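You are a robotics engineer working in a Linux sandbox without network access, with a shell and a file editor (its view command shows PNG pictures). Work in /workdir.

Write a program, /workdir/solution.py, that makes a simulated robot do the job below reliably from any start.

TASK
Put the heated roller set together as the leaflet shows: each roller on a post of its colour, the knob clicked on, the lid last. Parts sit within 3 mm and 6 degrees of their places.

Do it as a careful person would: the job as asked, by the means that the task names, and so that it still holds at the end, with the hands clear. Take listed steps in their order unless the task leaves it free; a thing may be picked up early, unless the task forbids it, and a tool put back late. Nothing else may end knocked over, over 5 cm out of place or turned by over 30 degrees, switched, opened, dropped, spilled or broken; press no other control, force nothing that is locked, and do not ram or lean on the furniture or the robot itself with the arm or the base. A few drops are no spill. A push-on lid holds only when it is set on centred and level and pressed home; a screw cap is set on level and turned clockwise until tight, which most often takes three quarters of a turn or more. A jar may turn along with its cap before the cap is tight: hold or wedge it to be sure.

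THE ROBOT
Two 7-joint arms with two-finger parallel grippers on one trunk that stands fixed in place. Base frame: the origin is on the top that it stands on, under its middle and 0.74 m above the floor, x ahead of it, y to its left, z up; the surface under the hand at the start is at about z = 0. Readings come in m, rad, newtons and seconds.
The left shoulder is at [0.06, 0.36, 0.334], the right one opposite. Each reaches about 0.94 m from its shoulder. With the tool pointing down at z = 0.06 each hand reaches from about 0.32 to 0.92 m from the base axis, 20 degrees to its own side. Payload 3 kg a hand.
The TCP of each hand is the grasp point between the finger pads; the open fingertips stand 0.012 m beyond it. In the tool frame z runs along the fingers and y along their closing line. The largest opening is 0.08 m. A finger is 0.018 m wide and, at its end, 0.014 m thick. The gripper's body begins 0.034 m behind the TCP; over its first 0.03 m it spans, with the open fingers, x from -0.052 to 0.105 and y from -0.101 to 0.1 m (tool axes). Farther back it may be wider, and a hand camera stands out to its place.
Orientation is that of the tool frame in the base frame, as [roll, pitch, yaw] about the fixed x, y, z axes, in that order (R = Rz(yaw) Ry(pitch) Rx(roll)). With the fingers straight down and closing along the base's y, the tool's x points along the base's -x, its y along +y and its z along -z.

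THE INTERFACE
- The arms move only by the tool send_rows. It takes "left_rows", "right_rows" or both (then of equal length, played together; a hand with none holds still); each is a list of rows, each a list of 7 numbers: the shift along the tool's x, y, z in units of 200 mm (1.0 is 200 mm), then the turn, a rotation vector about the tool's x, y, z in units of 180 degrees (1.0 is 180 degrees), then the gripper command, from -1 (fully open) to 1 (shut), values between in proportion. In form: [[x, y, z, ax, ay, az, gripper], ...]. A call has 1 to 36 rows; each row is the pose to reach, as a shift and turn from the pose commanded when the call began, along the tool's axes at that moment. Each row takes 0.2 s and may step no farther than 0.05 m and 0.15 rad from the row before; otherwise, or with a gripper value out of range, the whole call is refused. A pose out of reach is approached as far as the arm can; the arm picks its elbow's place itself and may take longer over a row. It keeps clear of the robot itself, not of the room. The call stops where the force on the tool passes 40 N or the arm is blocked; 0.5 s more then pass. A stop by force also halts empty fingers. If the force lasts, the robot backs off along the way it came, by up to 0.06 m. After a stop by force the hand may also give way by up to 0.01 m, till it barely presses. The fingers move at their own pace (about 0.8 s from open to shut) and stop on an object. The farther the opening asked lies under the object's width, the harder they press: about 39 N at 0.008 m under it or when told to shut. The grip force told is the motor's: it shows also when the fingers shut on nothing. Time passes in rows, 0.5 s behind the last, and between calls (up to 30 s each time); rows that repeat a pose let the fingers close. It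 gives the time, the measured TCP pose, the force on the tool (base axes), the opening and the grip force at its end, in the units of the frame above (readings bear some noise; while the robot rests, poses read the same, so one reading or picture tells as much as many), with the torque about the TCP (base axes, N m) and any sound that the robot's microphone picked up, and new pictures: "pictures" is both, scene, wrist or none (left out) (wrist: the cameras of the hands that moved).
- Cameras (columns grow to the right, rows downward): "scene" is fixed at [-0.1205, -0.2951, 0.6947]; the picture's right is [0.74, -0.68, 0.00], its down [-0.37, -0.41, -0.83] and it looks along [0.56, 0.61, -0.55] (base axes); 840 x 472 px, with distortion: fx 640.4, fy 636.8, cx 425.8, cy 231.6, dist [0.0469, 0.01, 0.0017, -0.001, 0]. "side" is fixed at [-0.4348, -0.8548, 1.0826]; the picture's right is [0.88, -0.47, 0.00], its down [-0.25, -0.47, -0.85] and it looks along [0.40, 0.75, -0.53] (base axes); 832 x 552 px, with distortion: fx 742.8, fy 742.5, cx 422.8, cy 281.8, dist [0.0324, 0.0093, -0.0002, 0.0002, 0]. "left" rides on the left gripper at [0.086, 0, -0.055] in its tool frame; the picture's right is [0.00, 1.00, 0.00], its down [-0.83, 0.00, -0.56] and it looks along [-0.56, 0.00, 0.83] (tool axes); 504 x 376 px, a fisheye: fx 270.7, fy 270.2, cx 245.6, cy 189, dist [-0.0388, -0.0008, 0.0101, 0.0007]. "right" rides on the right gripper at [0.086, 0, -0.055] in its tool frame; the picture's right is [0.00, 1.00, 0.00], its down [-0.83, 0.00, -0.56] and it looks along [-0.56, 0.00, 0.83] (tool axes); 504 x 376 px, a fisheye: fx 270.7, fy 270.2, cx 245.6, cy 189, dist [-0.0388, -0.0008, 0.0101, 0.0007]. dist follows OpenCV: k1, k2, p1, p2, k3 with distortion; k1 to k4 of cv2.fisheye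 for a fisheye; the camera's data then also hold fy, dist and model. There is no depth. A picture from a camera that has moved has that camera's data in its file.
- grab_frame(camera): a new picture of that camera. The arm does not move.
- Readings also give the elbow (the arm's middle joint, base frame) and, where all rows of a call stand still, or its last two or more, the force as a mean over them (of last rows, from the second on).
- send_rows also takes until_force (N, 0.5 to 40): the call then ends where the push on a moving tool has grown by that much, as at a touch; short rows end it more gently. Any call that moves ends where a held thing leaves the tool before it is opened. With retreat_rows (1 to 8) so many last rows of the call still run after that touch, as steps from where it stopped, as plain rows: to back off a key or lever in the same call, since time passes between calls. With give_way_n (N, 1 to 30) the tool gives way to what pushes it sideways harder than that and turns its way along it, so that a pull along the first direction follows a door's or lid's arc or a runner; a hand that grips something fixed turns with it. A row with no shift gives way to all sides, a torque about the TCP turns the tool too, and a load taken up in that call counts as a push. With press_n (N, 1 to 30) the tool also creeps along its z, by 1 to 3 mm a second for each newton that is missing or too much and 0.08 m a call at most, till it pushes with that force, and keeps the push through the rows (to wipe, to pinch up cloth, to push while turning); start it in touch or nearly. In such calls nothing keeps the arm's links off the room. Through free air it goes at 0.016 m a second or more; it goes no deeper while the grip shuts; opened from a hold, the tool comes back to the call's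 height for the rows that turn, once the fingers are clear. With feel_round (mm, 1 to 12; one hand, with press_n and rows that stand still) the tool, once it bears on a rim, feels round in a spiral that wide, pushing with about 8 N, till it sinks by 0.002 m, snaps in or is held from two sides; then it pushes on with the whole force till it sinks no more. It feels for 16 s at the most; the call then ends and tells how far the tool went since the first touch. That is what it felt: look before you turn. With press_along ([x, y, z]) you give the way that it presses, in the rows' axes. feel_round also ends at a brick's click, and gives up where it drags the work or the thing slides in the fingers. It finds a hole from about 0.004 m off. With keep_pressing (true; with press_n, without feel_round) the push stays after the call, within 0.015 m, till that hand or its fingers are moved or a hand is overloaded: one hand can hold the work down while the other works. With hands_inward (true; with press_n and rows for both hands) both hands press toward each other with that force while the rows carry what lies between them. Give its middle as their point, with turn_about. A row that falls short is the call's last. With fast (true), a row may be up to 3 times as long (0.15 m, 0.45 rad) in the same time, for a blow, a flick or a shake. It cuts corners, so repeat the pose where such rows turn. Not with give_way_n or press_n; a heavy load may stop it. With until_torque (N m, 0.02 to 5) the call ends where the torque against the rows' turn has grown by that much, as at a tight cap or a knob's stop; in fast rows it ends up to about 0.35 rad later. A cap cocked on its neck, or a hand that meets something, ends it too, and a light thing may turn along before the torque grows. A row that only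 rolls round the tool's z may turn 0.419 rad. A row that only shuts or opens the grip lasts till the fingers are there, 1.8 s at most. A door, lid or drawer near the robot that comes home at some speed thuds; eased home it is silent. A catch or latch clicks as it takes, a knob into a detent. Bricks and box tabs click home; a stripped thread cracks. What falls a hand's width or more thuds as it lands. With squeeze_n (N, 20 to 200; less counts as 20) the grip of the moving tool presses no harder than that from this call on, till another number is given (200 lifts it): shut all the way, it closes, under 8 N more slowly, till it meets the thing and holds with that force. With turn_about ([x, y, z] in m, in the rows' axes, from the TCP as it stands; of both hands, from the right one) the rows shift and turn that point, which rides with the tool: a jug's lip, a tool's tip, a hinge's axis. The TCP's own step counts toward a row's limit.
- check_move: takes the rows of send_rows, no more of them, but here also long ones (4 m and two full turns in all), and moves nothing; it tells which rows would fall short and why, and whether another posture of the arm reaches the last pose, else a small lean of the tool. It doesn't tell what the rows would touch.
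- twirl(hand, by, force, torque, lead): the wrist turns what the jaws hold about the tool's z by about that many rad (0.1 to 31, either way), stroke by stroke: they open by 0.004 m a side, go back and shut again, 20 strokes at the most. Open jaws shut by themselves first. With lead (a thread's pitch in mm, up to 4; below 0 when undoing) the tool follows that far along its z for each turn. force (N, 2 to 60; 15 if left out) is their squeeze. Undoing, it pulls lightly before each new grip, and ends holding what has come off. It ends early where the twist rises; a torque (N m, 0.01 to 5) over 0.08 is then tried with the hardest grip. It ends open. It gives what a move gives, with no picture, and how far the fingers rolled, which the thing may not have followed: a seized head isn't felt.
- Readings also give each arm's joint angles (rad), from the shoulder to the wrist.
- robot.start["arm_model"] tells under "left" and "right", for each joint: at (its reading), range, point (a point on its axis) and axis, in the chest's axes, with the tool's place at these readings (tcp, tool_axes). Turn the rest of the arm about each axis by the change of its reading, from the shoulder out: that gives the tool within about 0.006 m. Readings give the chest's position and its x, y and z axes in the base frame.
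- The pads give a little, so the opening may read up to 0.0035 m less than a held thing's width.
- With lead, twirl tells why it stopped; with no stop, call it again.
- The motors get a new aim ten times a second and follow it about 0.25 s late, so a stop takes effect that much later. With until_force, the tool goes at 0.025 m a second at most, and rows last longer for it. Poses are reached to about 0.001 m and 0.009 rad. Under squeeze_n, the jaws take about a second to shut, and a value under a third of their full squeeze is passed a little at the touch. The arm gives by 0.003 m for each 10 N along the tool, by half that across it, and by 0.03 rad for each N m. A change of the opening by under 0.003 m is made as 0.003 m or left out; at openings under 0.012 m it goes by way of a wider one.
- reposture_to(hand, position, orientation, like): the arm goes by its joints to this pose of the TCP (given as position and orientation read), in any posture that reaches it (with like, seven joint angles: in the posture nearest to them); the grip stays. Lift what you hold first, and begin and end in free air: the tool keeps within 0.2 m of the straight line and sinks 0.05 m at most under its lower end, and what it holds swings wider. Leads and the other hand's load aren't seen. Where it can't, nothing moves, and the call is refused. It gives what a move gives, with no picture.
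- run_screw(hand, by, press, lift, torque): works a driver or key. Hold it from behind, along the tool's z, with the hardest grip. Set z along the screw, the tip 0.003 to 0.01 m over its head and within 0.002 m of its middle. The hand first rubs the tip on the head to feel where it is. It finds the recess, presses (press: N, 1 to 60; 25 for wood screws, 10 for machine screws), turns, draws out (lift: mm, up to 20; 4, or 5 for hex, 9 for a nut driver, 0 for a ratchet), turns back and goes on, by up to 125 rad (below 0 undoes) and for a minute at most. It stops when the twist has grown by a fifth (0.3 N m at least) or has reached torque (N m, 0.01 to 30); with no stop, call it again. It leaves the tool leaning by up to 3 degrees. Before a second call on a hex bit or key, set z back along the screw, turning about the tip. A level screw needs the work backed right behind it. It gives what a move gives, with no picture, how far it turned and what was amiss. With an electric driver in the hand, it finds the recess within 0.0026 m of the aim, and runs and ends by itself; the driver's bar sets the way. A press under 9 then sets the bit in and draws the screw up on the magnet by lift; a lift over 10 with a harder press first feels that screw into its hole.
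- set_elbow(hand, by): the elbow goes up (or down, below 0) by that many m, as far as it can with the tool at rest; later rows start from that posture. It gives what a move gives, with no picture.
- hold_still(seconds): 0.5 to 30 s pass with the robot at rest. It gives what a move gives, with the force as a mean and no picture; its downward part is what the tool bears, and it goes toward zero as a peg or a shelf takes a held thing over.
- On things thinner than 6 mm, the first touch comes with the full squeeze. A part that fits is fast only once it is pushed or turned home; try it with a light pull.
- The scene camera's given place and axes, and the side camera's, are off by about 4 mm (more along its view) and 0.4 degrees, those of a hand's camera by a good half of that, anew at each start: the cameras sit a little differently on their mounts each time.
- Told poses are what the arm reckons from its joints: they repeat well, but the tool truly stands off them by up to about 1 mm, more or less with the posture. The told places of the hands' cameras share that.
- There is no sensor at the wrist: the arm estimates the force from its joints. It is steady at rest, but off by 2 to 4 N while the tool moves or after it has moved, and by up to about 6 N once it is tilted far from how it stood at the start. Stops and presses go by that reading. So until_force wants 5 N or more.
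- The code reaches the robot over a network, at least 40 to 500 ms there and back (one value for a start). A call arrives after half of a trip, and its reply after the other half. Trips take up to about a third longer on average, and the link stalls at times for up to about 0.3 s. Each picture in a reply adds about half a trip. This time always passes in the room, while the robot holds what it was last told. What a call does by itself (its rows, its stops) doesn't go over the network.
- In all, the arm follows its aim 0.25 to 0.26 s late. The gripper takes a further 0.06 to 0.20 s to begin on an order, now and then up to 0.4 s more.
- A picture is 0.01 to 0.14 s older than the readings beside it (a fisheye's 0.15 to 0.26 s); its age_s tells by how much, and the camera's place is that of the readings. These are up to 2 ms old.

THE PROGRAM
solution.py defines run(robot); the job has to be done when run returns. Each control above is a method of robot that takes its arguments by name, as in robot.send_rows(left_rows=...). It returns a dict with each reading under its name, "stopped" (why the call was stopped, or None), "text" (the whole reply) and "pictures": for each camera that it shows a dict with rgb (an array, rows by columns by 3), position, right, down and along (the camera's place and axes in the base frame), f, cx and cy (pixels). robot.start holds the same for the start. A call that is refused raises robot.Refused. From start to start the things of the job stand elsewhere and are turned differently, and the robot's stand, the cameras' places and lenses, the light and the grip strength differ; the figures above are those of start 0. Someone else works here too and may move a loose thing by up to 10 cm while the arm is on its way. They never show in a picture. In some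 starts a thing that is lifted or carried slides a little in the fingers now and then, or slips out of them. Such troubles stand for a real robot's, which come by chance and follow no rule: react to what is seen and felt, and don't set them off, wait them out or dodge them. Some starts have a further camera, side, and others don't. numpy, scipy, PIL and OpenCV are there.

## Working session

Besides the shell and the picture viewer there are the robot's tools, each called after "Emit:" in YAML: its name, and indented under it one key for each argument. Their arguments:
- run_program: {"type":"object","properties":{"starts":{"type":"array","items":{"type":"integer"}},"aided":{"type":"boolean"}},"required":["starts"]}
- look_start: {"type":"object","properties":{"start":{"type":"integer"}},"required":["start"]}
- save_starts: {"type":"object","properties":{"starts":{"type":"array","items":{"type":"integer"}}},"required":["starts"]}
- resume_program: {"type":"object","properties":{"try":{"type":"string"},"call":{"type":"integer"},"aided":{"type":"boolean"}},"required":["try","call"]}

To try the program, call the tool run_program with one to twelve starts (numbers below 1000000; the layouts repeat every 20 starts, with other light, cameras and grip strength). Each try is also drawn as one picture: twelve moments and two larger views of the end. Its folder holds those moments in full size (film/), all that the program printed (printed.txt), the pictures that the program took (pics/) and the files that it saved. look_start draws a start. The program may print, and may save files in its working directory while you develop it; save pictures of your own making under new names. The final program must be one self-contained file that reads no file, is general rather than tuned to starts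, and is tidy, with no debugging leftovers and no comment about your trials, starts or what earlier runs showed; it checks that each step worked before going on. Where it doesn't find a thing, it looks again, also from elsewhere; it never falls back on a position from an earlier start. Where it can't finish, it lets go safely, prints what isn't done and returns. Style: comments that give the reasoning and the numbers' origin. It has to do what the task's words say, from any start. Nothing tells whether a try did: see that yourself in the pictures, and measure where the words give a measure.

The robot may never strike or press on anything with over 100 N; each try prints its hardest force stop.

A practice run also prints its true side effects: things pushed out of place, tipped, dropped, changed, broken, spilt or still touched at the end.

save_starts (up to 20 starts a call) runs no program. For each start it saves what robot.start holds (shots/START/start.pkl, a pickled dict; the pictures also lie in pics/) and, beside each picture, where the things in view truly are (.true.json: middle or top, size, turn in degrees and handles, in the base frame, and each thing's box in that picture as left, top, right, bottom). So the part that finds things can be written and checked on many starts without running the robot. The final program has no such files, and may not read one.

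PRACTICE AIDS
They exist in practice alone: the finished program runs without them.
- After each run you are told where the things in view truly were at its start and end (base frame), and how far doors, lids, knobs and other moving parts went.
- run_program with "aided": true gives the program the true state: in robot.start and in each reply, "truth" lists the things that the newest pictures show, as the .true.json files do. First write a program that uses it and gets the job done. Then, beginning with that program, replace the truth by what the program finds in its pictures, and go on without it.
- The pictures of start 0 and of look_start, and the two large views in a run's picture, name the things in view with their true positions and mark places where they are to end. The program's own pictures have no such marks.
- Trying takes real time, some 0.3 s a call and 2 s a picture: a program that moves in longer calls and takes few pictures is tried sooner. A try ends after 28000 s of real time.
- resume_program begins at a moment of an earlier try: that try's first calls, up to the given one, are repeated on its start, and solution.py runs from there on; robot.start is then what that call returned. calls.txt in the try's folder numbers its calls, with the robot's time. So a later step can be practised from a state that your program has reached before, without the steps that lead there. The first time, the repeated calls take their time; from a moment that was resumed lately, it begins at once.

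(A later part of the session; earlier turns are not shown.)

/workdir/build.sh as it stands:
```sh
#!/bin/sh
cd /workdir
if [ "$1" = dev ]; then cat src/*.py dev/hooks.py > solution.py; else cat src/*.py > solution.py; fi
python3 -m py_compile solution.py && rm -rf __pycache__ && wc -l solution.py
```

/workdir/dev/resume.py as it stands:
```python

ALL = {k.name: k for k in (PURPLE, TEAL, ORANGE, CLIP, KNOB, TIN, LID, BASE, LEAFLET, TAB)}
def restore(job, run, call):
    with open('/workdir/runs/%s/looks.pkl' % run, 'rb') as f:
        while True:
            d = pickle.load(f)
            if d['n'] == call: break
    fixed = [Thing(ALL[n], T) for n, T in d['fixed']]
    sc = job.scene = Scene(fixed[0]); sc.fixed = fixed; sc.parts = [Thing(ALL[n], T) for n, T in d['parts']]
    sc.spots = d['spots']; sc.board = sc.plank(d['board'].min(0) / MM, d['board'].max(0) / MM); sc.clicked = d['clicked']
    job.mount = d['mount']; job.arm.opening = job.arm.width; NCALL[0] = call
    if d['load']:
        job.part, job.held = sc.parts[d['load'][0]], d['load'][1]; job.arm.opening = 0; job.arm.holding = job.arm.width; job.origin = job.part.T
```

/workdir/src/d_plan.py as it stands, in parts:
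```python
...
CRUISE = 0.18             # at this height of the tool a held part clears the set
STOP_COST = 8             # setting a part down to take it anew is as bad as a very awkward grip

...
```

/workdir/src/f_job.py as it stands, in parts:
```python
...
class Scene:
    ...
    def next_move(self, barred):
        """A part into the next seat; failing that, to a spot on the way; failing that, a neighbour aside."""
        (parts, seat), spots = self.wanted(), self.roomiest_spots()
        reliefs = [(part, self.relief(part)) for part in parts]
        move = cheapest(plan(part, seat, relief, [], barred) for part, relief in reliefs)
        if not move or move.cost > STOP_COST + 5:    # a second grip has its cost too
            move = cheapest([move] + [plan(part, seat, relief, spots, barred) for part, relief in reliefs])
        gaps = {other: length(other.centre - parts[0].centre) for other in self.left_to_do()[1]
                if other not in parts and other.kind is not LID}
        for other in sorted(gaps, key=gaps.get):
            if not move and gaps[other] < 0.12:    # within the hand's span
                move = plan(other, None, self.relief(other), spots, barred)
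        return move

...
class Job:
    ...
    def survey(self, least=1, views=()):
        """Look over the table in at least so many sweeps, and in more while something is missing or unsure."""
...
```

```bash
cd /workdir; sed -i 's/^STOP_COST = 8 /STOP_COST = 6 /' src/d_plan.py; sed -i 's/move.cost > STOP_COST + 5:/move.cost > STOP_COST + 6:/' src/f_job.py
cat > tmp/res.py <<'EOF'

def _prepare(job):
    restore(job, RUN, CALL)
    job.survey(1)
Job.prepare = _prepare
EOF
cat > res.sh <<'EOF'
#!/bin/sh
cd /workdir; ./build.sh dev; echo "RUN, CALL = '$1', $2" >> solution.py; cat dev/resume.py tmp/res.py >> solution.py
EOF
chmod +x res.sh; ./res.sh 022_start43 331
```

```text
1506 solution.py
```

Emit:
resume_program:
  try: "022_start43"
  call: 331

```text
start 43: the program ran to its end; ended at 1138 s after 693 calls; force stops 0; side effects: none; picture: runs/026_start43/film.png
truly, at the start (base frame, m): large heated roller middle [0.225, 0.182, 0.043], turned -90.0 degrees; large heated roller middle [0.297, 0.251, 0.043], turned -90.0 degrees; large heated roller middle [0.441, 0.32, 0.043], turned -90.0 degrees; large heated roller middle [0.441, 0.182, 0.043], turned -90.0 degrees; medium heated roller middle [0.225, 0.32, 0.043], turned -90.0 degrees; medium heated roller middle [0.297, 0.182, 0.043], turned -90.0 degrees; medium heated roller middle [0.369, 0.251, 0.043], turned -90.0 degrees; medium heated roller middle [0.441, 0.251, 0.043], turned -90.0 degrees; small heated roller middle [0.225, 0.251, 0.043], turned -90.0 degrees; small heated roller middle [0.297, 0.32, 0.043], turned -90.0 degrees; small heated roller middle [0.369, 0.32, 0.043], turned -90.0 degrees; small heated roller middle [0.369, 0.182, 0.043], turned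 -90.0 degrees; claw clip middle [0.24, 0.59, 0.035], turned -90.0 degrees; claw clip middle [0.24, 0.53, 0.035], turned -90.0 degrees; claw clip middle [0.24, 0.47, 0.035], turned -90.0 degrees; claw clip middle [0.24, 0.41, 0.035], turned -90.0 degrees
truly, at the end (base frame, m): large heated roller middle [0.465, 0.447, 0.083], turned -70.0 degrees; large heated roller middle [0.466, 0.494, 0.083], turned -101.0 degrees; large heated roller middle [0.465, 0.588, 0.083], turned -23.0 degrees; large heated roller middle [0.465, 0.542, 0.083], turned 1.0 degrees; medium heated roller middle [0.423, 0.447, 0.083], turned -82.0 degrees; medium heated roller middle [0.423, 0.494, 0.083], turned 3.0 degrees; medium heated roller middle [0.422, 0.541, 0.083], turned -15.0 degrees; medium heated roller middle [0.423, 0.588, 0.083], turned -23.0 degrees; small heated roller middle [0.384, 0.447, 0.083], turned -49.0 degrees; small heated roller middle [0.384, 0.493, 0.083], turned -64.0 degrees; small heated roller middle [0.384, 0.541, 0.083], turned -47.0 degrees; small heated roller middle [0.384, 0.588, 0.083], turned -27.0 degrees; claw clip middle [0.469, 0.4, 0.075], turned -180.0 degrees; claw clip middle [0.439, 0.4, 0.075], turned -180.0 degrees; claw clip middle [0.41, 0.4, 0.075], turned -180.0 degrees; claw clip middle [0.379, 0.4, 0.075], turned -180.0 degrees
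Setback: the arm fell short
Setback: the fingers didn't close on the clip
The set is together.
```

```bash
cd /workdir; r=$(ls -d runs/* | tail -1); grep -v -e 'seated$' -e '^  CHECK' $r/log.txt | cut -c1-190 | sed -n '14,75p'; grep -c CHECK $r/log.txt; grep -E '^(MOVE|PRINT|END|ROUGH)' $r/log.txt
```

```text
PARTS True 11.0s 4
    part tin [219.8 679.3  25.5] tilt 0 yaw 2 0.84 113 loose
    part lid [385.1 727.7  58.9] tilt 0 yaw 1 1.10 58 loose
    part knob [220.2 765.   20.5] tilt 0 yaw -1 0.95 75 loose
    part clip [240.4 374.8  25.6] tilt 90 yaw 34 1.00 212 loose
MOVE-NONE #343
  #345 t700 n24 [398.3 237.3 261. ] err [0.  0.4 1. ] w50.4 F [-0.6  0.2 -0.4] q [ 0.2  2.6 -0.   1.1 -0.3]   
  #346 t701 n1 [399.1 236.8 259.9] err [ 0.8 -0.1 -0.1] w50.4 F [-0.4  0.1 -0.7] q [ 0.2  2.6 -0.   1.1 -0.2]   
  REPOSTURE [0.199, -0.33, 0.173, 2.576, -0.009, 1.145, -0.25]
  #551 t732 n2 [397.5 237.  260. ] err [-0.8  0.1  0. ] w50.4 F [ 0.4 -0.1 -0.9] q [ 0.2  2.6 -0.   1.1 -0.2]   
  REPOSTURE [-0.698, 0.115, 1.335, 2.545, 2.775, -0.386, 0.428]
ROUGH flipped True
MOVE #590 clip [240. 375.  26.] yaw -120 lean -5 -> [398. 237.  26.] yaw -0 lean -5 STAGE cost 0.0 w40 tcp [-9.  0. 23.] 7.1s
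  #591 t746 n14 [240.5 374.4 128. ] err [ 0.1 -0.4 -0.7] w50.4 F [ 1.2 -2.1 -1.7] q [ 1.9  2.9  2.7 -0.5  1.5]   
PRINT #592 Setback: the arm fell short
  #594 t748 n1 [240.6 375.3 128.6] err [ 0.1  0.9 -0. ] w50.4 F [ 0.3 -1.9 -2.9] q [ 1.9  2.9  2.7 -0.5  1.5]   
  #595 t751 n15 [345.8 194.5 150.7] err [ 0.  -0.5  0.7] w50.4 F [ 1.9 -1.2 -1.8] q [ 1.6  2.6  2.3 -0.5  1. ]   
  REPOSTURE [0.208, -0.337, 0.166, 2.583, -0.012, 1.143, -0.246]
  #597 t756 n1 [397.9 237.  260.1] err [ 0.2 -0.3 -0.2] w50.4 F [-0.3 -1.2 -0.7] q [ 0.2  2.6 -0.   1.1 -0.2]   
  #598 t758 n8 [327.7 134.5 259.9] err [-0.4 -0.5 -0.1] w50.4 F [ 0.3  0.6 -0.8] q [ 0.3  2.4  0.   1.4 -0. ]   
  #599 t759 n1 [328.7 135.8 259.6] err [ 0.6  0.8 -0.4] w50.4 F [ 0.3  0.6 -1.2] q [ 0.3  2.4  0.   1.4 -0.1]   
  #600 t760 n1 [328.6 135.7 259.6] err [-0.1 -0.1  0. ] w50.4 F [ 0.3  0.6 -1.1] q [ 0.3  2.4  0.   1.4 -0.1] {'pictures': 'wrist'}  
  #601 t763 n12 [405.  299.5 260.1] err [0.3 0.3 0.1] w50.4 F [-0.8 -0.7 -2.1] q [ 0.1  2.4  0.   1.4 -0. ]   
  #602 t764 n1 [404.  298.7 260.1] err [-0.7 -0.5  0.1] w50.4 F [-0.3 -0.6 -1. ] q [ 0.1  2.4  0.   1.4 -0. ]   
  #603 t765 n1 [404.2 298.7 260.1] err [0.2 0.  0. ] w50.4 F [-0.1 -0.6 -1.2] q [ 0.1  2.4  0.   1.4 -0. ] {'pictures': 'wrist'}  
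  #604 t768 n12 [388.5 479.7 259.8] err [-0.4 -0.  -0.2] w50.4 F [ 0.5 -0.2 -3.1] q [-0.2  2.4 -0.   1.4  0. ]   
  #605 t769 n1 [389.4 480.  259.8] err [ 0.5  0.3 -0.2] w50.4 F [ 0.5  0.3 -3.1] q [-0.2  2.4 -0.   1.4  0. ]   
  #606 t770 n1 [389.4 479.9 259.8] err [ 0.  -0.1  0. ] w50.4 F [ 0.5  0.2 -3.1] q [-0.2  2.4 -0.   1.4  0. ] {'pictures': 'wrist'}  
  #607 t773 n12 [284.9 628.5 260.7] err [-0.1  0.4  0.7] w50.4 F [ 1.2 -0.2 -1.1] q [-0.4  2.4 -0.1  1.4  0.1]   
  #608 t774 n1 [285.1 628.4 260.6] err [0.1 0.3 0.6] w50.4 F [ 1.4 -0.4 -1. ] q [-0.4  2.4 -0.1  1.4  0.1]   
  #609 t774 n1 [285.1 628.4 260.7] err [0.  0.  0.1] w50.4 F [ 1.5 -0.4 -1. ] q [-0.4  2.4 -0.1  1.4  0.1] {'pictures': 'wrist'}  
PARTS True 1.5s 4
    part tin [219.2 679.6  25.5] tilt 0 yaw 2 0.81 112 loose
    part lid [384.8 728.   58.9] tilt 0 yaw 1 1.19 56 loose
    part knob [219.7 765.3  20.5] tilt 0 yaw -1 0.93 76 loose
    part clip [239.9 374.8  25.6] tilt 90 yaw 9 0.99 212 loose
MOVE-NONE #609
  #611 t783 n24 [400.  236.9 259.4] err [ 1.7  0.  -0.6] w50.4 F [ 0.8  0.3 -1. ] q [ 0.2  2.6 -0.   1.1 -0.2]   
  #612 t784 n1 [398.9 237.1 259.4] err [ 0.6  0.2 -0.6] w50.4 F [ 0.  -0.1 -1.6] q [ 0.2  2.6 -0.   1.1 -0.2]   
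  REPOSTURE [0.213, -0.333, 0.161, 2.583, -0.009, 1.14, -0.244]
  #814 t815 n2 [398.  236.9 260.4] err [-0.3  0.   0.4] w50.4 F [ 0.3 -0.9 -1.4] q [ 0.2  2.6 -0.   1.1 -0.2]   
  REPOSTURE [-0.724, 0.113, 1.358, 2.546, 2.782, -0.382, 0.419]
ROUGH flipped True
MOVE #860 clip [240. 375.  26.] yaw 60 lean 10 -> [398. 237.  26.] yaw 90 lean 10 STAGE cost 0.0 w40 tcp [-9.  0. 23.] 7.1s
  #861 t831 n22 [239.6 375.3 128.5] err [-0.3  0.5 -0.1] w50.4 F [ 0.7 -0.6 -0.7] q [ 1.8  2.9  2.5 -0.6 -1.5]   
  #862 t832 n2 [240.  375.1 104.4] err [0.1 0.3 1. ] w50.4 F [ 1.5 -0.8 -2.4] q [ 1.6  2.9  2.5 -0.5 -1.5]   
  #863 t833 n1 [239.9 375.1 104.5] err [-0.1  0.   0.1] w50.4 F [ 1.4 -0.7 -2.6] q [ 1.6  2.9  2.5 -0.5 -1.5] {'pictures': 'wrist'}  
    fit clip 0.96 120 at [240.  398.9  25.5] by [-0.2  0.6 -0.  -0.  -0.  -0.5]
  #864 t834 n1 [240.  375.2 103.4] err [ 0.3 -0.2 -1.1] w50.4 F [ 1.4 -0.6 -2.7] q [ 1.6  2.9  2.5 -0.5 -1.5]   
  #865 t837 n14 [240.  375.6  35. ] err [0.3 0.2 0.5] w50.4 F [ 1.1 -0.9 -1.8] q [ 1.   2.9  2.2 -0.2 -1.1] {'until_force': 8}  
  #866 t839 n1 [239.9 375.5  35.1] err [-0.1 -0.1  0.1] w0.0 F [ 1.6 -0.2 -2.5] q [ 1.   2.9  2.2 -0.2 -1.1]   
  #867 t840 n1 [239.9 375.5  35. ] err [ 0.   0.  -0.1] w45.3 F [ 1.8 -0.4 -2.3] q [ 1.   2.9  2.2 -0.2 -1.1]   
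PRINT #867 Setback: the fingers didn't close on the clip
  #869 t842 n5 [239.9 375.  128.3] err [ 0.  -0.5 -0.3] w45.3 F [ 0.3 -0.9 -1.4] q [ 1.8  2.9  2.5 -0.6 -1.5]   
  #870 t847 n23 [346.3 195.2 150.6] err [0.5 0.2 0.6] w45.3 F [ 0.6 -0.4 -1.2] q [ 1.5  2.6  2.5 -0.4  0.7]   
  REPOSTURE [0.197, -0.333, 0.176, 2.58, -0.005, 1.141, -0.253]
  #872 t852 n1 [398.3 236.8 260.1] err [ 0.  -0.1 -0.1] w50.4 F [ 0.6 -1.  -1.8] q [ 0.2  2.6 -0.   1.1 -0.3]   
  #873 t855 n8 [328.2 135.4 259.4] err [ 0.1  0.4 -0.6] w50.4 F [ 0.9 -1.  -1.1] q [ 0.4  2.4  0.1  1.4 -0.1]   
  #874 t855 n1 [328.3 135.4 260.7] err [0.2 0.4 0.7] w50.4 F [ 1.1 -1.3 -1.4] q [ 0.4  2.4  0.   1.4 -0.1]   
  #875 t856 n1 [328.4 135.3 260.7] err [ 0.1 -0.1  0. ] w50.4 F [ 1.1 -1.2 -1.3] q [ 0.4  2.4  0.   1.4 -0.1] {'pictures': 'wrist'}  
  #876 t859 n12 [404.5 298.5 260.1] err [-0.2 -0.7  0.1] w50.4 F [-0.9 -0.9 -1.3] q [ 0.1  2.4  0.   1.4 -0. ]   
  #877 t860 n1 [405.3 299.2 260. ] err [ 0.6 -0.   0. ] w50.4 F [ 0.1 -1.1 -1.2] q [ 0.1  2.4  0.   1.4 -0. ]   
481
MOVE-NONE #343
ROUGH flipped True
MOVE #590 clip [240. 375.  26.] yaw -120 lean -5 -> [398. 237.  26.] yaw -0 lean -5 STAGE cost 0.0 w40 tcp [-9.  0. 23.] 7.1s
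PRINT #592 Setback: the arm fell short
MOVE-NONE #609
ROUGH flipped True
MOVE #860 clip [240. 375.  26.] yaw 60 lean 10 -> [398. 237.  26.] yaw 90 lean 10 STAGE cost 0.0 w40 tcp [-9.  0. 23.] 7.1s
PRINT #867 Setback: the fingers didn't close on the clip
MOVE #896 clip [221. 294.  26.] yaw -87 lean 50 -> [398. 237.  36.] yaw -200 lean -40 STAGE cost 21.5 w19 tcp [-5.  0. 48.] 1.5s
MOVE #910 clip [398. 237.  36.] yaw -20 lean 5 -> [379. 400.  76.] yaw 0 lean 5 final cost 1.1 w19 tcp [-0.  0. 46.] 1.2s
MOVE #932 knob [220. 765.  21.] yaw -1 lean -10 -> [328. 575.  61.] yaw 0 lean -10 final cost 4.4 w26 tcp [-1.  0. 21.] 1.4s
MOVE #957 tin [219. 680.  25.] yaw 2 lean -5 -> [398. 237.  26.] yaw -20 lean -5 STAGE cost 15.6 w52 tcp [-1.  0. 29.] 1.6s
MOVE #972 tin [398. 237.  26.] yaw -20 lean 10 -> [328. 425.  66.] yaw 0 lean 10 final cost 5.6 w52 tcp [ 1.  0. 29.] 1.1s
MOVE #1002 lid [385. 728.  59.] yaw 2 lean -0 -> [424. 495.  99.] yaw 90 lean 0 final cost 0.8 w16 tcp [ 0.  0. 89.] 1.1s
PRINT #1024 The set is together.
END calls 1024 cpu 68 real 589
```

```bash
cd /workdir; ls; ls src dev; cat build.sh; wc -l src/*; cat src/a_geometry* src/b_model*
```

```text
build.sh
dev
pics
res.sh
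runs
shots
solution.py
src
start0
tmp
dev:
cam.py
clipsets.py
digest.py
geo.py
hooks.py
kin.py
lib0.py
looks.py
mont.py
off.py
probe.py
rect.py
resume.py
shape.py
stat.py
t_plan.py
tone.py

src:
a_geometry.py
b_model.py
c_vision.py
d_plan.py
e_arm.py
f_job.py
#!/bin/sh
cd /workdir
if [ "$1" = dev ]; then cat src/*.py dev/hooks.py > solution.py; else cat src/*.py > solution.py; fi
python3 -m py_compile solution.py && rm -rf __pycache__ && wc -l solution.py
  132 src/a_geometry.py
  157 src/b_model.py
  251 src/c_vision.py
  239 src/d_plan.py
   96 src/e_arm.py
  527 src/f_job.py
 1402 total
"""Put the heated roller set together: rollers, clips, knob, tin and lid, in the leaflet's order.

The left hand does the work and its camera does the seeing. Every thing is a few convex
solids whose outline is fitted to the pictures. For each part the program picks a grip that
is free and in reach at both ends, or else sets the part down in the open to take it anew.
It looks before each grip, over each seat and after letting go, and feels each part home.
Whatever doesn't go as expected leads to a new look over the table and a new plan.
"""
import itertools
from operator import itemgetter

import cv2
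import numpy as np
from scipy.spatial import ConvexHull
from scipy.spatial.transform import Rotation

MM = 1e-3
DEG = np.pi / 180
UP = np.array([0.0, 0.0, 1.0])
first = itemgetter(0)


class Trouble(Exception):
    """A step didn't work out."""


# ------------------------------------------------------------------ poses and solids

def pose(position=(0, 0, 0), axes=np.eye(3)):
    T = np.eye(4)
    T[:3, :3], T[:3, 3] = axes, position
    return T


def turn(x=0.0, y=0.0, z=0.0):
    """The matrix of a rotation vector."""
    return cv2.Rodrigues(np.array([x, y, z], float))[0]


def twist(v):
    """The pose of a shift v[:3] with a rotation vector v[3:]."""
    return pose(v[:3], turn(*v[3:]))


def twist_of(T):
    return np.r_[T[:3, 3], Rotation.from_matrix(T[:3, :3]).as_rotvec()]


def inverse(T):
    return pose(-T[:3, :3].T @ T[:3, 3], T[:3, :3].T)


def moved(T, points):
    return points @ T[:3, :3].T + T[:3, 3]


def shifted(T, x=0.0, y=0.0, z=0.0):
    return pose(T[:3, 3] + (x, y, z), T[:3, :3])


def length(v):
    return np.linalg.norm(v, axis=-1)


def unit(v):
    return v / np.maximum(length(v), 1e-12)[..., None]


def spread(shifts_mm, turns_deg):
    """How far a pose may be off along and about its three axes."""
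    return np.r_[np.multiply(shifts_mm, MM), np.multiply(turns_deg, DEG)]


class Solid:
    """A convex piece given by its corners in mm. If it has a look, its outline is
    followed in the pictures."""

    def __init__(self, corners, look=None):
        hull = ConvexHull(np.array(corners, float) * MM)
        self.corners, self.look = hull.points[hull.vertices], look
        self.planes = np.unique(hull.equations.round(6), axis=0)
        self.centre = (hull.min_bound + hull.max_bound) / 2
        self.radius = length(self.corners - self.centre).max()

    def heights(self, T, points):
        """How far points lie outside each face, with the solid's frame at T."""
        return moved(inverse(T), points) @ self.planes[:, :3].T + self.planes[:, 3]

    def entry(self, T, eye, points, margin):
        """Where the rays from eye (0) through points (1) enter it; inf if they miss."""
        start = self.heights(T, eye) - margin
        fall = start - (self.heights(T, points) - margin)
        with np.errstate(divide="ignore", invalid="ignore"):
            cut = start / fall
        enter = np.where(fall >= 0, cut, 0).max(-1)
        leave = np.where(fall < 0, cut, np.inf).min(-1)
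        return np.where(enter < leave, enter, np.inf)


def box(x, y, z):
    return list(itertools.product(x, y, z))


def rounded(x, y, z, radius):
    """Corners of a box with rounded edges."""
    ways = unit(np.array([way for way in box(*[(-1, 0, 1)] * 3) if any(way)]))
    inner = box(*[(low + radius, high - radius) for low, high in (x, y, z)])
    return [corner + radius * way for corner in inner for way in ways]


def lathe(*rings, x=0.0, y=0.0):
    """Corners of a round piece with an upright axis, from (radius, z) pairs."""
    angles = np.arange(32) * np.pi / 16
    return [(x + r * np.cos(a), y + r * np.sin(a), z) for r, z in rings for a in angles]


def prism(half_length, profile, side=1):
    """Corners of a (y, z) profile drawn out along x."""
    return [(x, side * y, z) for x in (-half_length, half_length) for y, z in profile]


def walls(x, y, thickness, height):
    """Four walls round the rectangle x by y."""
    outer_x, outer_y = [(low - thickness, high + thickness) for low, high in (x, y)]
    return ([Solid(box((x[k], outer_x[k]), outer_y, (0, height))) for k in (0, 1)]
            + [Solid(box(outer_x, (y[k], outer_y[k]), (0, height))) for k in (0, 1)])


def skin(low, high, step):
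    """Points all over the faces of a box."""
    points = np.array(box(*[np.linspace(a, b, int((b - a) / step) + 2) for a, b in zip(low, high)]))
    return points[np.any((points == low) | (points == high), axis=1)]


# ------------------------------------------------------------------ the hand

SHOULDER = np.array([0.06, 0.36, 0.334])
DOWN = np.diag([-1.0, 1.0, -1.0])    # fingers down, the camera on the robot's side

# Boxes round the hand in mm, tool axes: palm, body, cable box, camera with bracket, last two links.
# They lie within the given spans of the gripper and are measured in the fixed cameras' pictures.
HAND = [((-22, -102, -55), (22, 102, -34)), ((-32, -102, -110), (32, 102, -55)),
        ((-53, -17, -84), (-30, 17, -49)), ((32, -15, -85), (108, 15, -52)),
        ((-44, -44, -150), (44, 44, -110)), ((-55, -55, -250), (55, 55, -150))]
# A finger's (y from the pad, z) profile in mm: the given tip, and the wider shank behind it.
FINGER = [[(0, 12), (14, 12), (14, -9), (0, -9)], [(0, -9), (14, -8), (25, -24), (25, -45), (0, -45)]]


def hand_axes(yaw, lean):
    """Fingers down, turned by yaw, and leaning away from the camera's side."""
    return turn(z=yaw) @ DOWN @ turn(y=lean)


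def finger_solids(width):
    return [Solid(prism(9, np.add(profile, (width / 2 / MM, 0)), side))
            for profile in FINGER for side in (-1, 1)]


def hand_points(width):
    """Points on the hand, close enough that no post or rail passes between them.
    The body is only known roughly, so it gets 3 mm more."""
    tip = skin((-9, 0, -8), (9, 14, 12), 7)
    shank = np.array([(x, y, z) for x in (-9, 0, 9) for y, z in ((19, -16), (25, -24), (25, -34), (5, -20))])
    finger = np.vstack([tip, shank]) + (0, width / 2 / MM, 0)
    body = [skin(np.subtract(low, 3), np.add(high, 3), 14 if high[2] > -53 else 25) for low, high in HAND]
    return np.vstack([finger, finger * (1, -1, 1), *body]) * MM


# ------------------------------------------------------------------ the set
# Sizes are in mm, from outlines fitted to close views and from the gripper's openings.

class Kind:
    """A sort of thing. A part's frame lies in the middle of its underside, z up.

    holds: how it can be gripped, best first: (turn of the closing line from y in degrees,
        width, largest lean from its z in degrees, points (across, up) to close on).
    falls: rotation vectors, in degrees, into the other poses in which it comes to rest.
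    order: how many turns about z leave it the same. flips: it is the same upside down.
    shown: the share of its outline that usually shows as edges (less for gloss and pale on pale).
    """

    def __init__(self, name, solids, holds=(), falls=(), order=1, flips=False, shown=0.95):
        self.name, self.solids, self.round, self.shown = name, solids, order > 2, shown
        self.corners = np.vstack([solid.corners for solid in solids])
        low, high = self.corners.min(0), self.corners.max(0)
        self.centre = (low + high) / 2
        self.twins = [pose(axes=turn(z=2 * np.pi * k / order)) for k in range(order)]
        if flips:
            self.twins += [pose((0, 0, low[2] + high[2]), turn(x=np.pi)) @ twin for twin in self.twins]
        self.rests = [np.eye(4)] + [self.resting(turn(*np.multiply(fall, DEG))) for fall in falls]
        if holds:
            self.points = skin(low, high, 10 * MM)
            self.grips, self.widths, self.costs = map(np.array, zip(*self.list_grips(holds)))

    def resting(self, axes):
        x, y, _ = axes @ self.centre
        return pose((-x, -y, -(self.corners @ axes[2]).min()), axes)

    def looks_round(self, rest):
        """Whether it is the same from all sides in that pose."""
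        return self.round and abs(rest[2, 2]) > 0.95

    def list_grips(self, holds):
        """The tool's pose in the part's frame, the width and the cost of every grip."""
        sides = (0,) if self.round else (0, 180)
        for rank, (heading, width, most, points) in enumerate(holds):
            for (k, (across, up)), side, lean, (back, extra) in itertools.product(
                    enumerate(points), sides, range(-most, most + 1, 5), ((4, 0), (8, 0.5), (0, 0.7))):
                axes = hand_axes((heading + side) * DEG, lean * DEG)
                grip = pose((turn(z=heading * DEG) @ (across, 0, up) - back * axes[:, 2]) * MM, axes)
                if moved(inverse(grip), self.corners)[:, 2].min() > -28 * MM:    # the palm is at -34
                    yield grip, width * MM, 3 * rank + k + extra


def roller(colour, flange, bore):
    """A ribbed core between two flanges; its ends show the dark bore. Held near the top,
    it leaves room for the fingers between its neighbours."""
    rings = [(flange - 0.7, 0, 62.2, colour), (flange, 0, 3.3, colour), (flange, 58.9, 62.2, colour),
             (bore, -0.2, 0, "dark"), (bore, 62.2, 62.4, "dark")]
    solids = [Solid(lathe((r, low), (r, high)), look) for r, low, high, look in rings]
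    holds = [(0, 2 * flange, 90, [(0, 53), (0, 44), (0, 35)])]
    return Kind(colour + " roller", solids, holds, falls=[(90, 0, 0)], order=24, flips=True)


CLAW = [(4.7, 0), (7.7, 0), (12.3, 8.6), (12.5, 16.6), (11.6, 24), (5.5, 32), (3.8, 32), (3.6, 4)]
HINGE = [(0, 27), (4, 27), (4, 31), (0, 31)]
WING = [(2.5, 30), (4, 30), (9.5, 37.5), (9.5, 47), (7, 47)]

PURPLE, TEAL, ORANGE = roller("purple", 17.7, 9.8), roller("teal", 14.7, 8.3), roller("orange", 12, 6.8)
CLIP = Kind("clip",
            [Solid(prism(half, profile, side), "brown")
             for half, profile in ((13, CLAW), (13, HINGE), (7.8, WING)) for side in (-1, 1)],
            [(0, 19, 60, [(0, 42), (0, 45)]), (90, 26, 180, [(0, 22), (7, 20), (-7, 20), (7, 12), (-7, 12)])],
            falls=[(0, 90, 0), (97, 0, 0), (180, 0, 0)], order=2, shown=0.85)
KNOB = Kind("knob",
            [Solid(lathe((13, 0), (13, 14.2), (11, 16)), "grey"), Solid(lathe((8, 16), (8, 16.2)), "light")],
            [(0, 26, 180, [(0, 13), (0, 9), (7, 9), (-7, 9)])], falls=[(90, 0, 0), (180, 0, 0)], order=24)
TIN = Kind("tin",    # its label is on top and reads from -x
           [Solid(rounded((-11.8, 11.8), (-26, 26), (0, 26.2), 1.7), "pink")],
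           [(0, 52, 180, [(0, 21), (7, 18), (-7, 18), (7, 9), (-7, 9), (0, 5)]),
            (90, 23.6, 120, [(0, 19), (18, 15), (-18, 15)])],
           falls=[(90, 0, 0), (0, 90, 0), (0, -90, 0)])
LID = Kind("lid",    # it is clear, so only its handle is followed
           [Solid(box((-121, 121), (-65, 65), (0, 72))),
            Solid(rounded((-35, 35), (-8, 8), (72.3, 92.3), 3), "white")],
           [(0, 16, 15, [(0, 85)])], order=2, shown=0.75)

# The base's frame lies in the middle of its deck, x pointing away from the control panel.
# Each post stands in a ring of its roller's colour and width.
BASE_HEIGHT = 40 * MM
POST_LINES = [(PURPLE, 65, 18, 8.5), (TEAL, 22, 15, 7), (ORANGE, -16, 12, 5.5)]    # x, radii of ring and post
POST_ROWS = (93, 46, -1, -48)
RAIL_Y, BAYS = -95.3, (69.5, 39.5, 9.5, -20.5)
BASE = Kind("base", [
    Solid(box((-99, 99), (-128, 128), (-40, 0))),
    *[Solid(lathe((ring, -0.1), (ring, 0), x=x, y=y), kind.solids[0].look)
      for kind, x, ring, _ in POST_LINES for y in POST_ROWS],
    *[Solid(lathe((post, 0), (post, 45), (post / 2, 50), x=x, y=y))
      for _, x, _, post in POST_LINES for y in POST_ROWS],
    Solid(box((-36, 85), (RAIL_Y - 3, RAIL_Y + 3), (0, 18))),
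    Solid(box((-36, 85), (RAIL_Y - 3, RAIL_Y + 3), (19, 19.5)), "light"),    # the rail's top
    Solid(lathe((3.5, 0), (3, 2), x=-72), "red"),                            # lamp
    Solid(lathe((3, 0), (3, 8), x=-72, y=80)),                               # the knob's spindle
    *walls((-43.7, 91), (-122, 121), 3, 8),                                  # the lid's rim
    *walls((-85.5, -58.5), (-97.8, -42.8), 3, 8)])                           # the tin's pocket
# Things to keep clear of: the leaflet leaning back by 30 degrees behind the base (base's frame),
# and the tab that each clip is laid out on (clip's frame).
LEAFLET = Kind("leaflet", [Solid([(x, y, z) for y in (-260, 240) for x, z in ((115, -52), (300, -52), (300, 268))])])
TAB = Kind("tab", [Solid(box((-12, 12), (-2, 2), (0, 10)))])

# Where the parts go in the base's frame, in the leaflet's order. The far bays are filled first
# so that the camera sees the rail ahead of each clip.
SEATS = [(kind, pose((x * MM, y * MM, 0), turn(z=yaw * DEG))) for kind, x, y, yaw in [
    *[(kind, x, y, 0) for kind, x, _, _ in POST_LINES for y in POST_ROWS],
    *[(CLIP, x, RAIL_Y, 0) for x in BAYS],
    (KNOB, -72, 80, 0), (TIN, -72, -70.3, 0), (LID, 23.8, 0, 90)]]


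class Thing:
    def __init__(self, kind, T):
        self.kind, self.T = kind, T

    @property
    def pieces(self):
        return [(solid, self.T) for solid in self.kind.solids]

    @property
    def centre(self):
        return moved(self.T, self.kind.centre)
```

```bash
cd /workdir; cat src/c_vision*
```

```text
# ------------------------------------------------------------------ seeing

def ramp(value, start, end):
    return np.clip((value - start) / (end - start), 0, 1)


# Each look turns a pixel into a number that drops by about 1 at the thing's outline.
# L is log brightness, a = log(red/green), b = log(blue/green), so shade and exposure
# leave a and b alone. The ramps lie between the measured colours of the thing and of
# what surrounds it, with room for a colour cast of 0.1. Brown, grey and white are too
# near their surroundings for that and go by contrast alone.
LOOKS = {
    "purple": lambda L, a, b: ramp(a + b, .2, .6) * ramp(b, .1, .35),
    "teal": lambda L, a, b: ramp(a, -.12, -.5),
    "orange": lambda L, a, b: ramp(a, .2, .42) * ramp(a - b, .5, .9),
    "pink": lambda L, a, b: ramp(a + b, -.05, .2) * ramp(b, .35, .2) * ramp(a, .55, .4),
    "red": lambda L, a, b: ramp(a, .2, .7),
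    "brown": lambda L, a, b: 2.5 * np.clip(np.minimum(a, -b), -.05, .4) - .7 * L,
    "grey": lambda L, a, b: -2 * np.clip(a - b, .05, .5) - .9 * L,
    "white": lambda L, a, b: -4 * np.clip(a - b, .05, .6) + 1.8 * L,
    "light": lambda L, a, b: 1.8 * L,
    "dark": lambda L, a, b: -1.8 * L,
    "tint": lambda L, a, b: a - b,
    "any": lambda L, a, b: np.dstack([1.5 * L, 1.5 * a, 1.2 * b]),
}
GLOSSY = ("brown",)    # these mirror what is round them, so any change of colour may be their edge


class View:
    """A picture of the hand's fisheye, with the hand as it stood."""

    def __init__(self, picture, tool, width, mount):
        self.T = tool @ mount
        self.focal = np.array([picture["f"], picture["fy"]])
        self.middle = np.array([picture["cx"], picture["cy"]])
        self.dist = picture["dist"]
        self.tool = tool
        self.fingers = [(solid, tool) for solid in finger_solids(width)]
        self.rgb = cv2.GaussianBlur(np.float32(picture["rgb"]), (0, 0), 0.6)
        self.maps = {}

    @property
    def eye(self):
        return self.T[:3, 3]

    def map(self, look):
        if look not in self.maps:
            r, g, b = np.log(self.rgb + 6).transpose(2, 0, 1)    # 6 tames the grain in the dark
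            self.maps[look] = LOOKS[look]((r + g + b) / 3, r - g, b - g)
        return self.maps[look]

    def project(self, points):
        q = moved(inverse(self.T), points)
        angle = np.arctan2(length(q[..., :2]), q[..., 2])
        radius = angle * np.polyval([*self.dist[::-1], 1], angle ** 2)
        return unit(q[..., :2]) * radius[..., None] * self.focal + self.middle

    def shows(self, points):
        """Inside the picture, the lens's circle (56 deg) and the gripper's edge (66 deg)."""
        rays, pixels = unit(points - self.eye), self.project(points)
        inside = (pixels > 5) & (pixels < np.array(self.rgb.shape[1::-1]) - 6)
        return (inside.all(-1) & (rays @ self.T[:3, 2] > np.cos(56 * DEG))
                & (rays @ self.tool[:3, 2] > np.cos(66 * DEG)))

    def hidden(self, points, pieces, look, margin):
        """Points that lie behind one of the pieces, or before one of the given look."""
        hidden = np.zeros(len(points), bool)
        if not pieces or not len(points):
            return hidden
        rays = unit(points - self.eye)
        centres = np.array([moved(T, solid.centre) for solid, T in pieces]) - self.eye
        radii = np.array([solid.radius for solid, _ in pieces]) + 2 * MM
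        near = (centres @ rays.T).max(1) ** 2 > length(centres) ** 2 - radii ** 2
        for solid, T in itertools.compress(pieces, near):
            behind = (1 - solid.entry(T, self.eye, points, margin)) * length(points - self.eye)
            hidden |= behind > (-np.inf if solid.look == look else 3 * MM)
        return hidden

    def sample(self, look, points, pieces):
        """The look's values at a grid of points, and where neither fingers nor pieces cover them."""
        free = np.ones(self.rgb.shape[:2], np.uint8)
        for solid, T in self.fingers + pieces:
            outline = self.project(self.outline(solid, T)[0])
            if len(outline):
                cv2.fillPoly(free, [np.int32(outline.round())], 0)
        pixels = np.float32(self.project(points))
        free = cv2.remap(cv2.erode(free, np.ones((5, 5))), pixels, None, cv2.INTER_NEAREST)
        return cv2.remap(self.map(look), pixels, None, cv2.INTER_LINEAR), free * self.shows(points)

    def outline(self, solid, T):
        """Points about 3 pixels apart along a solid's outline, and the outward normals."""
        corners = moved(T, solid.corners)
        q = moved(inverse(self.T), corners)
        if q[:, 2].min() < 0.01:
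            return np.zeros((0, 3)), np.zeros((0, 3))
        order = cv2.convexHull(np.float32(q[:, :2] / q[:, 2:]), returnPoints=False).ravel()
        loop = corners[np.r_[order, order[0]]]
        run = np.r_[0, np.cumsum(length(np.diff(unit(loop - self.eye), axis=0)))]
        at = np.linspace(0, run[-1], int(run[-1] * self.focal[0] / 3) + 4, endpoint=False)
        points = np.stack([np.interp(at, run, loop[:, k]) for k in range(3)], 1)
        sides = np.diff(loop, axis=0)[np.searchsorted(run, at, "right") - 1]
        return points, unit(np.cross(sides, points - self.eye))

    def edges(self, thing, others, reach):
        """Look for the thing's edges within reach pixels of its visible outline.
        Gives the outline's points, the pixels that a metre's shift of each is worth,
        and how many pixels farther out the edge lies (nan where there is none)."""
        pieces = self.fingers + [piece for other in others for piece in other.pieces]
        found = [np.zeros((0, 7))]
        for solid, T in thing.pieces:
            if not solid.look:
                continue
            points, normals = self.outline(solid, T)
            keep = self.shows(points)
            own = [piece for piece in thing.pieces if piece[0] is not solid]
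            keep[keep] = ~self.hidden(points[keep], own, solid.look, 0.1 * MM)
            keep[keep] = ~self.hidden(points[keep], pieces, solid.look, 1 * MM)
            if keep.any():
                points, normals = points[keep], normals[keep]
                pixel = (length(points - self.eye) / self.focal[0])[:, None]
                offsets = self.search(points, normals * pixel, solid.look, reach)
                found.append(np.c_[points, normals / pixel, offsets])
        found = np.vstack(found)
        return found[:, :3], found[:, 3:6], found[:, 6]

    def search(self, points, steps, look, reach):
        offsets = np.arange(-reach - 3, reach + 3.1, 0.5)
        start = self.project(points)
        grid = np.float32(start[:, None] + offsets[:, None] * (self.project(points + steps) - start)[:, None])
        values = cv2.remap(self.map("any" if look in GLOSSY else look), grid, None, cv2.INTER_LINEAR,
                           borderMode=cv2.BORDER_REPLICATE)
        k = np.arange(6, len(offsets) - 6)
        drop = sum(values[:, k - j] - values[:, k + j] for j in (2, 3, 4)) / 3
        if look in GLOSSY:
            drop = np.minimum(length(drop), 0.6 + 0.2 * length(drop))
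        best = np.argmax(drop * np.exp(-(offsets[k] / (1.5 * reach)) ** 2), 1)
        rows = np.arange(len(points))
        # Blur mixes the plain colours linearly, so the edge is where the mix is half and half.
        colours = cv2.remap(self.rgb, grid, None, cv2.INTER_LINEAR)[rows[:, None], k[best, None] + np.arange(-5, 6)]
        outer = colours[:, -2:].mean(1, keepdims=True)
        span = colours[:, :2].mean(1, keepdims=True) - outer
        share = np.clip(((colours - outer) * span).sum(-1) / ((span ** 2).sum(-1) + 1e-6), -0.1, 1.1)
        return np.where(drop[rows, best] > 0.25, offsets[k[best]] - 2.75 + share.sum(1) / 2, np.nan)


def lever(T, points, gains):
    """Pixels gained per twist of the frame T."""
    return np.c_[gains @ T[:3, :3], np.cross(points - T[:3, 3], gains) @ T[:3, :3]]


def fit(thing, views, others, frame, doubt, reaches=(7, 4, 3, 2), mount=None):
    """Move the thing until its outline lies on the edges in the views. It is expected
    within doubt (3 shifts, 3 turns) of where it is, in the given frame. With mount, the
    doubt about the camera's place on the hand, that place is fitted along.
    Gives the share of the outline that lies on edges, and its length in points."""
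    start, cameras = inverse(frame) @ thing.T, [view.T for view in views]
    weight = np.diag(np.r_[doubt, np.full(6, 1e-9) if mount is None else mount] ** -2.0)
    state = np.zeros(12)
    for reach in reaches:
        rows, offsets = [], []
        for view in views:
            points, gains, found = view.edges(thing, others, reach)
            rows.append(np.c_[lever(frame @ twist(state[:6]), points, gains), -lever(view.T, points, gains)])
            offsets.append(found)
        rows, offsets = np.vstack(rows), np.concatenate(offsets)
        seen, good = len(offsets), np.isfinite(offsets)
        rows, offsets, step = rows[good], offsets[good], np.zeros(12)
        for _ in range(5):
            # Stray edges fade out (Cauchy); neighbours err alike, so each counts as 1.5 pixels off.
            trust = rows.T / (1 + ((offsets - rows @ step) / (0.35 * reach)) ** 2) / 1.5 ** 2
            step = np.linalg.solve(trust @ rows + weight, trust @ offsets - weight @ state)
        state += step
        thing.T = frame @ twist(state[:6]) @ start
        for view, camera in zip(views, cameras):
            view.T = camera @ twist(state[6:])
    return np.sum(np.abs(offsets - rows @ step) < 1.3) / max(seen, 1), seen


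def read_label(tin, views):
    """But for the word on its top and the seam 6.8 mm under it, the tin is the same in eight poses.
    Turn it into the one that the views bear out, and tell whether that is a new one. A mark counts
    for a pose where it shows, against it where it should show and doesn't, and not at all if hidden."""
    ink = cv2.putText(np.zeros((60, 200), np.uint8), "PINS", (10, 45), cv2.FONT_HERSHEY_SIMPLEX, 1.5, 255, 6)
    left, top, wide, high = cv2.boundingRect(ink)
    word = cv2.resize(np.float32(ink[top:top + high, left:left + wide]), (60, 19), interpolation=cv2.INTER_AREA)
    word = cv2.GaussianBlur(np.pad(word, 3), (0, 0), 1.5)    # 29.5 by 9.4 mm, two pixels to the mm

    def shots(T, normal, x, y, z, least):
        """A patch of a face as the views show it, if they do so with that many pixels to the mm."""
        points = moved(T, np.dstack(np.broadcast_arrays(x, y, z)) * MM)
        for view in views:
            ray = view.eye - points.mean((0, 1))
            values, free = view.sample("dark", points, [])
            if free.all() and unit(ray) @ T[:3, :3] @ normal * view.focal[0] * MM / length(ray) > least:
                yield values

    def evidence(T):
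        across, along = np.mgrid[8:-8:33j, 18.5:-18.5:75j]
        marks = [cv2.matchTemplate(values, word, cv2.TM_CCOEFF_NORMED).max() - 0.4
                 for values in shots(T, UP, across, along, 26.2, 0.4)]
        for side in (-1, 1):
            for values in shots(T, (side, 0, 0), 11.8 * side, along, 19.4 + across / 2, 1.0):
                darkness = values.mean(1)
                ridge = darkness[7:-7] - np.maximum(darkness[:-14], darkness[14:])
                marks.append(0.3 * ramp(ridge.max(), 0.01, 0.07) - 0.15)
        return sum(marks)

    middle = pose(TIN.centre)
    poses = [tin.T @ middle @ pose(axes=turn(y=roll * DEG) @ turn(z=yaw * DEG)) @ inverse(middle)
             for roll in (0, 90, -90, 180) for yaw in (0, 180)]
    scores = np.array([evidence(T) for T in poses])
    if scores.max() < scores[0] + 0.1:
        return False
    lowest = [moved(T, TIN.corners)[:, 2].min() for T in poses]    # its faces differ in width
    tin.T = shifted(poses[scores.argmax()], z=lowest[0] - lowest[scores.argmax()])
    return True


CELL = 3 * MM    # of the map on which things are sought; it covers what the left arm reaches ahead
CELLS = np.dstack(np.meshgrid(np.arange(0.08, 0.75, CELL), np.arange(-0.2, 1.0, CELL), indexing="ij"))


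def likely_places(kind, rest, views, floor, known, count):
    """Where the thing may lie in that rest pose on the floor (heights over CELLS). The views are
    laid over each other at its height, where it stands out as a patch of its own shape."""
    pieces = [piece for thing in known for piece in thing.pieces if piece[0].look]
    size = int(length(moved(rest, kind.corners)[:, :2]).max() / CELL) + 5
    yaws = np.linspace(0, 2 * np.pi, 1 if kind.looks_round(rest) else 2 * size, endpoint=False)
    scores = np.zeros((len(yaws), *floor.shape), np.float32)
    for look in {solid.look for solid in kind.solids} - {None, "dark"}:    # a bore is no patch
        shapes = [moved(rest, solid.corners) for solid in kind.solids if solid.look == look]
        points = np.dstack([CELLS, floor + np.vstack(shapes)[:, 2].mean()])
        total, weight = np.zeros((2, *floor.shape), np.float32)
        for view in views:
            values, free = view.sample(look, points, pieces)
            around = [cv2.blur(np.float32(layer), (41, 41)) for layer in (values * free, free)]
            total += free * (values - around[0] / (around[1] + 1e-6))    # exposures differ
            weight += free
        for score, yaw in zip(scores, yaws):
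            patch = np.zeros((2 * size + 1,) * 2, np.float32)
            for shape in shapes:
                outline = np.int32(((shape @ turn(z=yaw).T)[:, 1::-1] / CELL + size).round())
                cv2.fillConvexPoly(patch, cv2.convexHull(outline), 1)
            ring = cv2.dilate(patch, np.ones((7, 7))) - patch
            score += cv2.filter2D(total / (weight + 0.5), -1, patch / patch.sum() - ring / ring.sum())
    best = scores.max(0)
    peaks = np.argwhere((best == cv2.dilate(best, np.ones((9, 9)))) & (best > 0.1))
    peaks = sorted(map(tuple, peaks), key=lambda cell: -best[cell])[:count]
    return [pose((*CELLS[cell], floor[cell]), turn(z=yaws[scores[:, cell[0], cell[1]].argmax()])) for cell in peaks]
```

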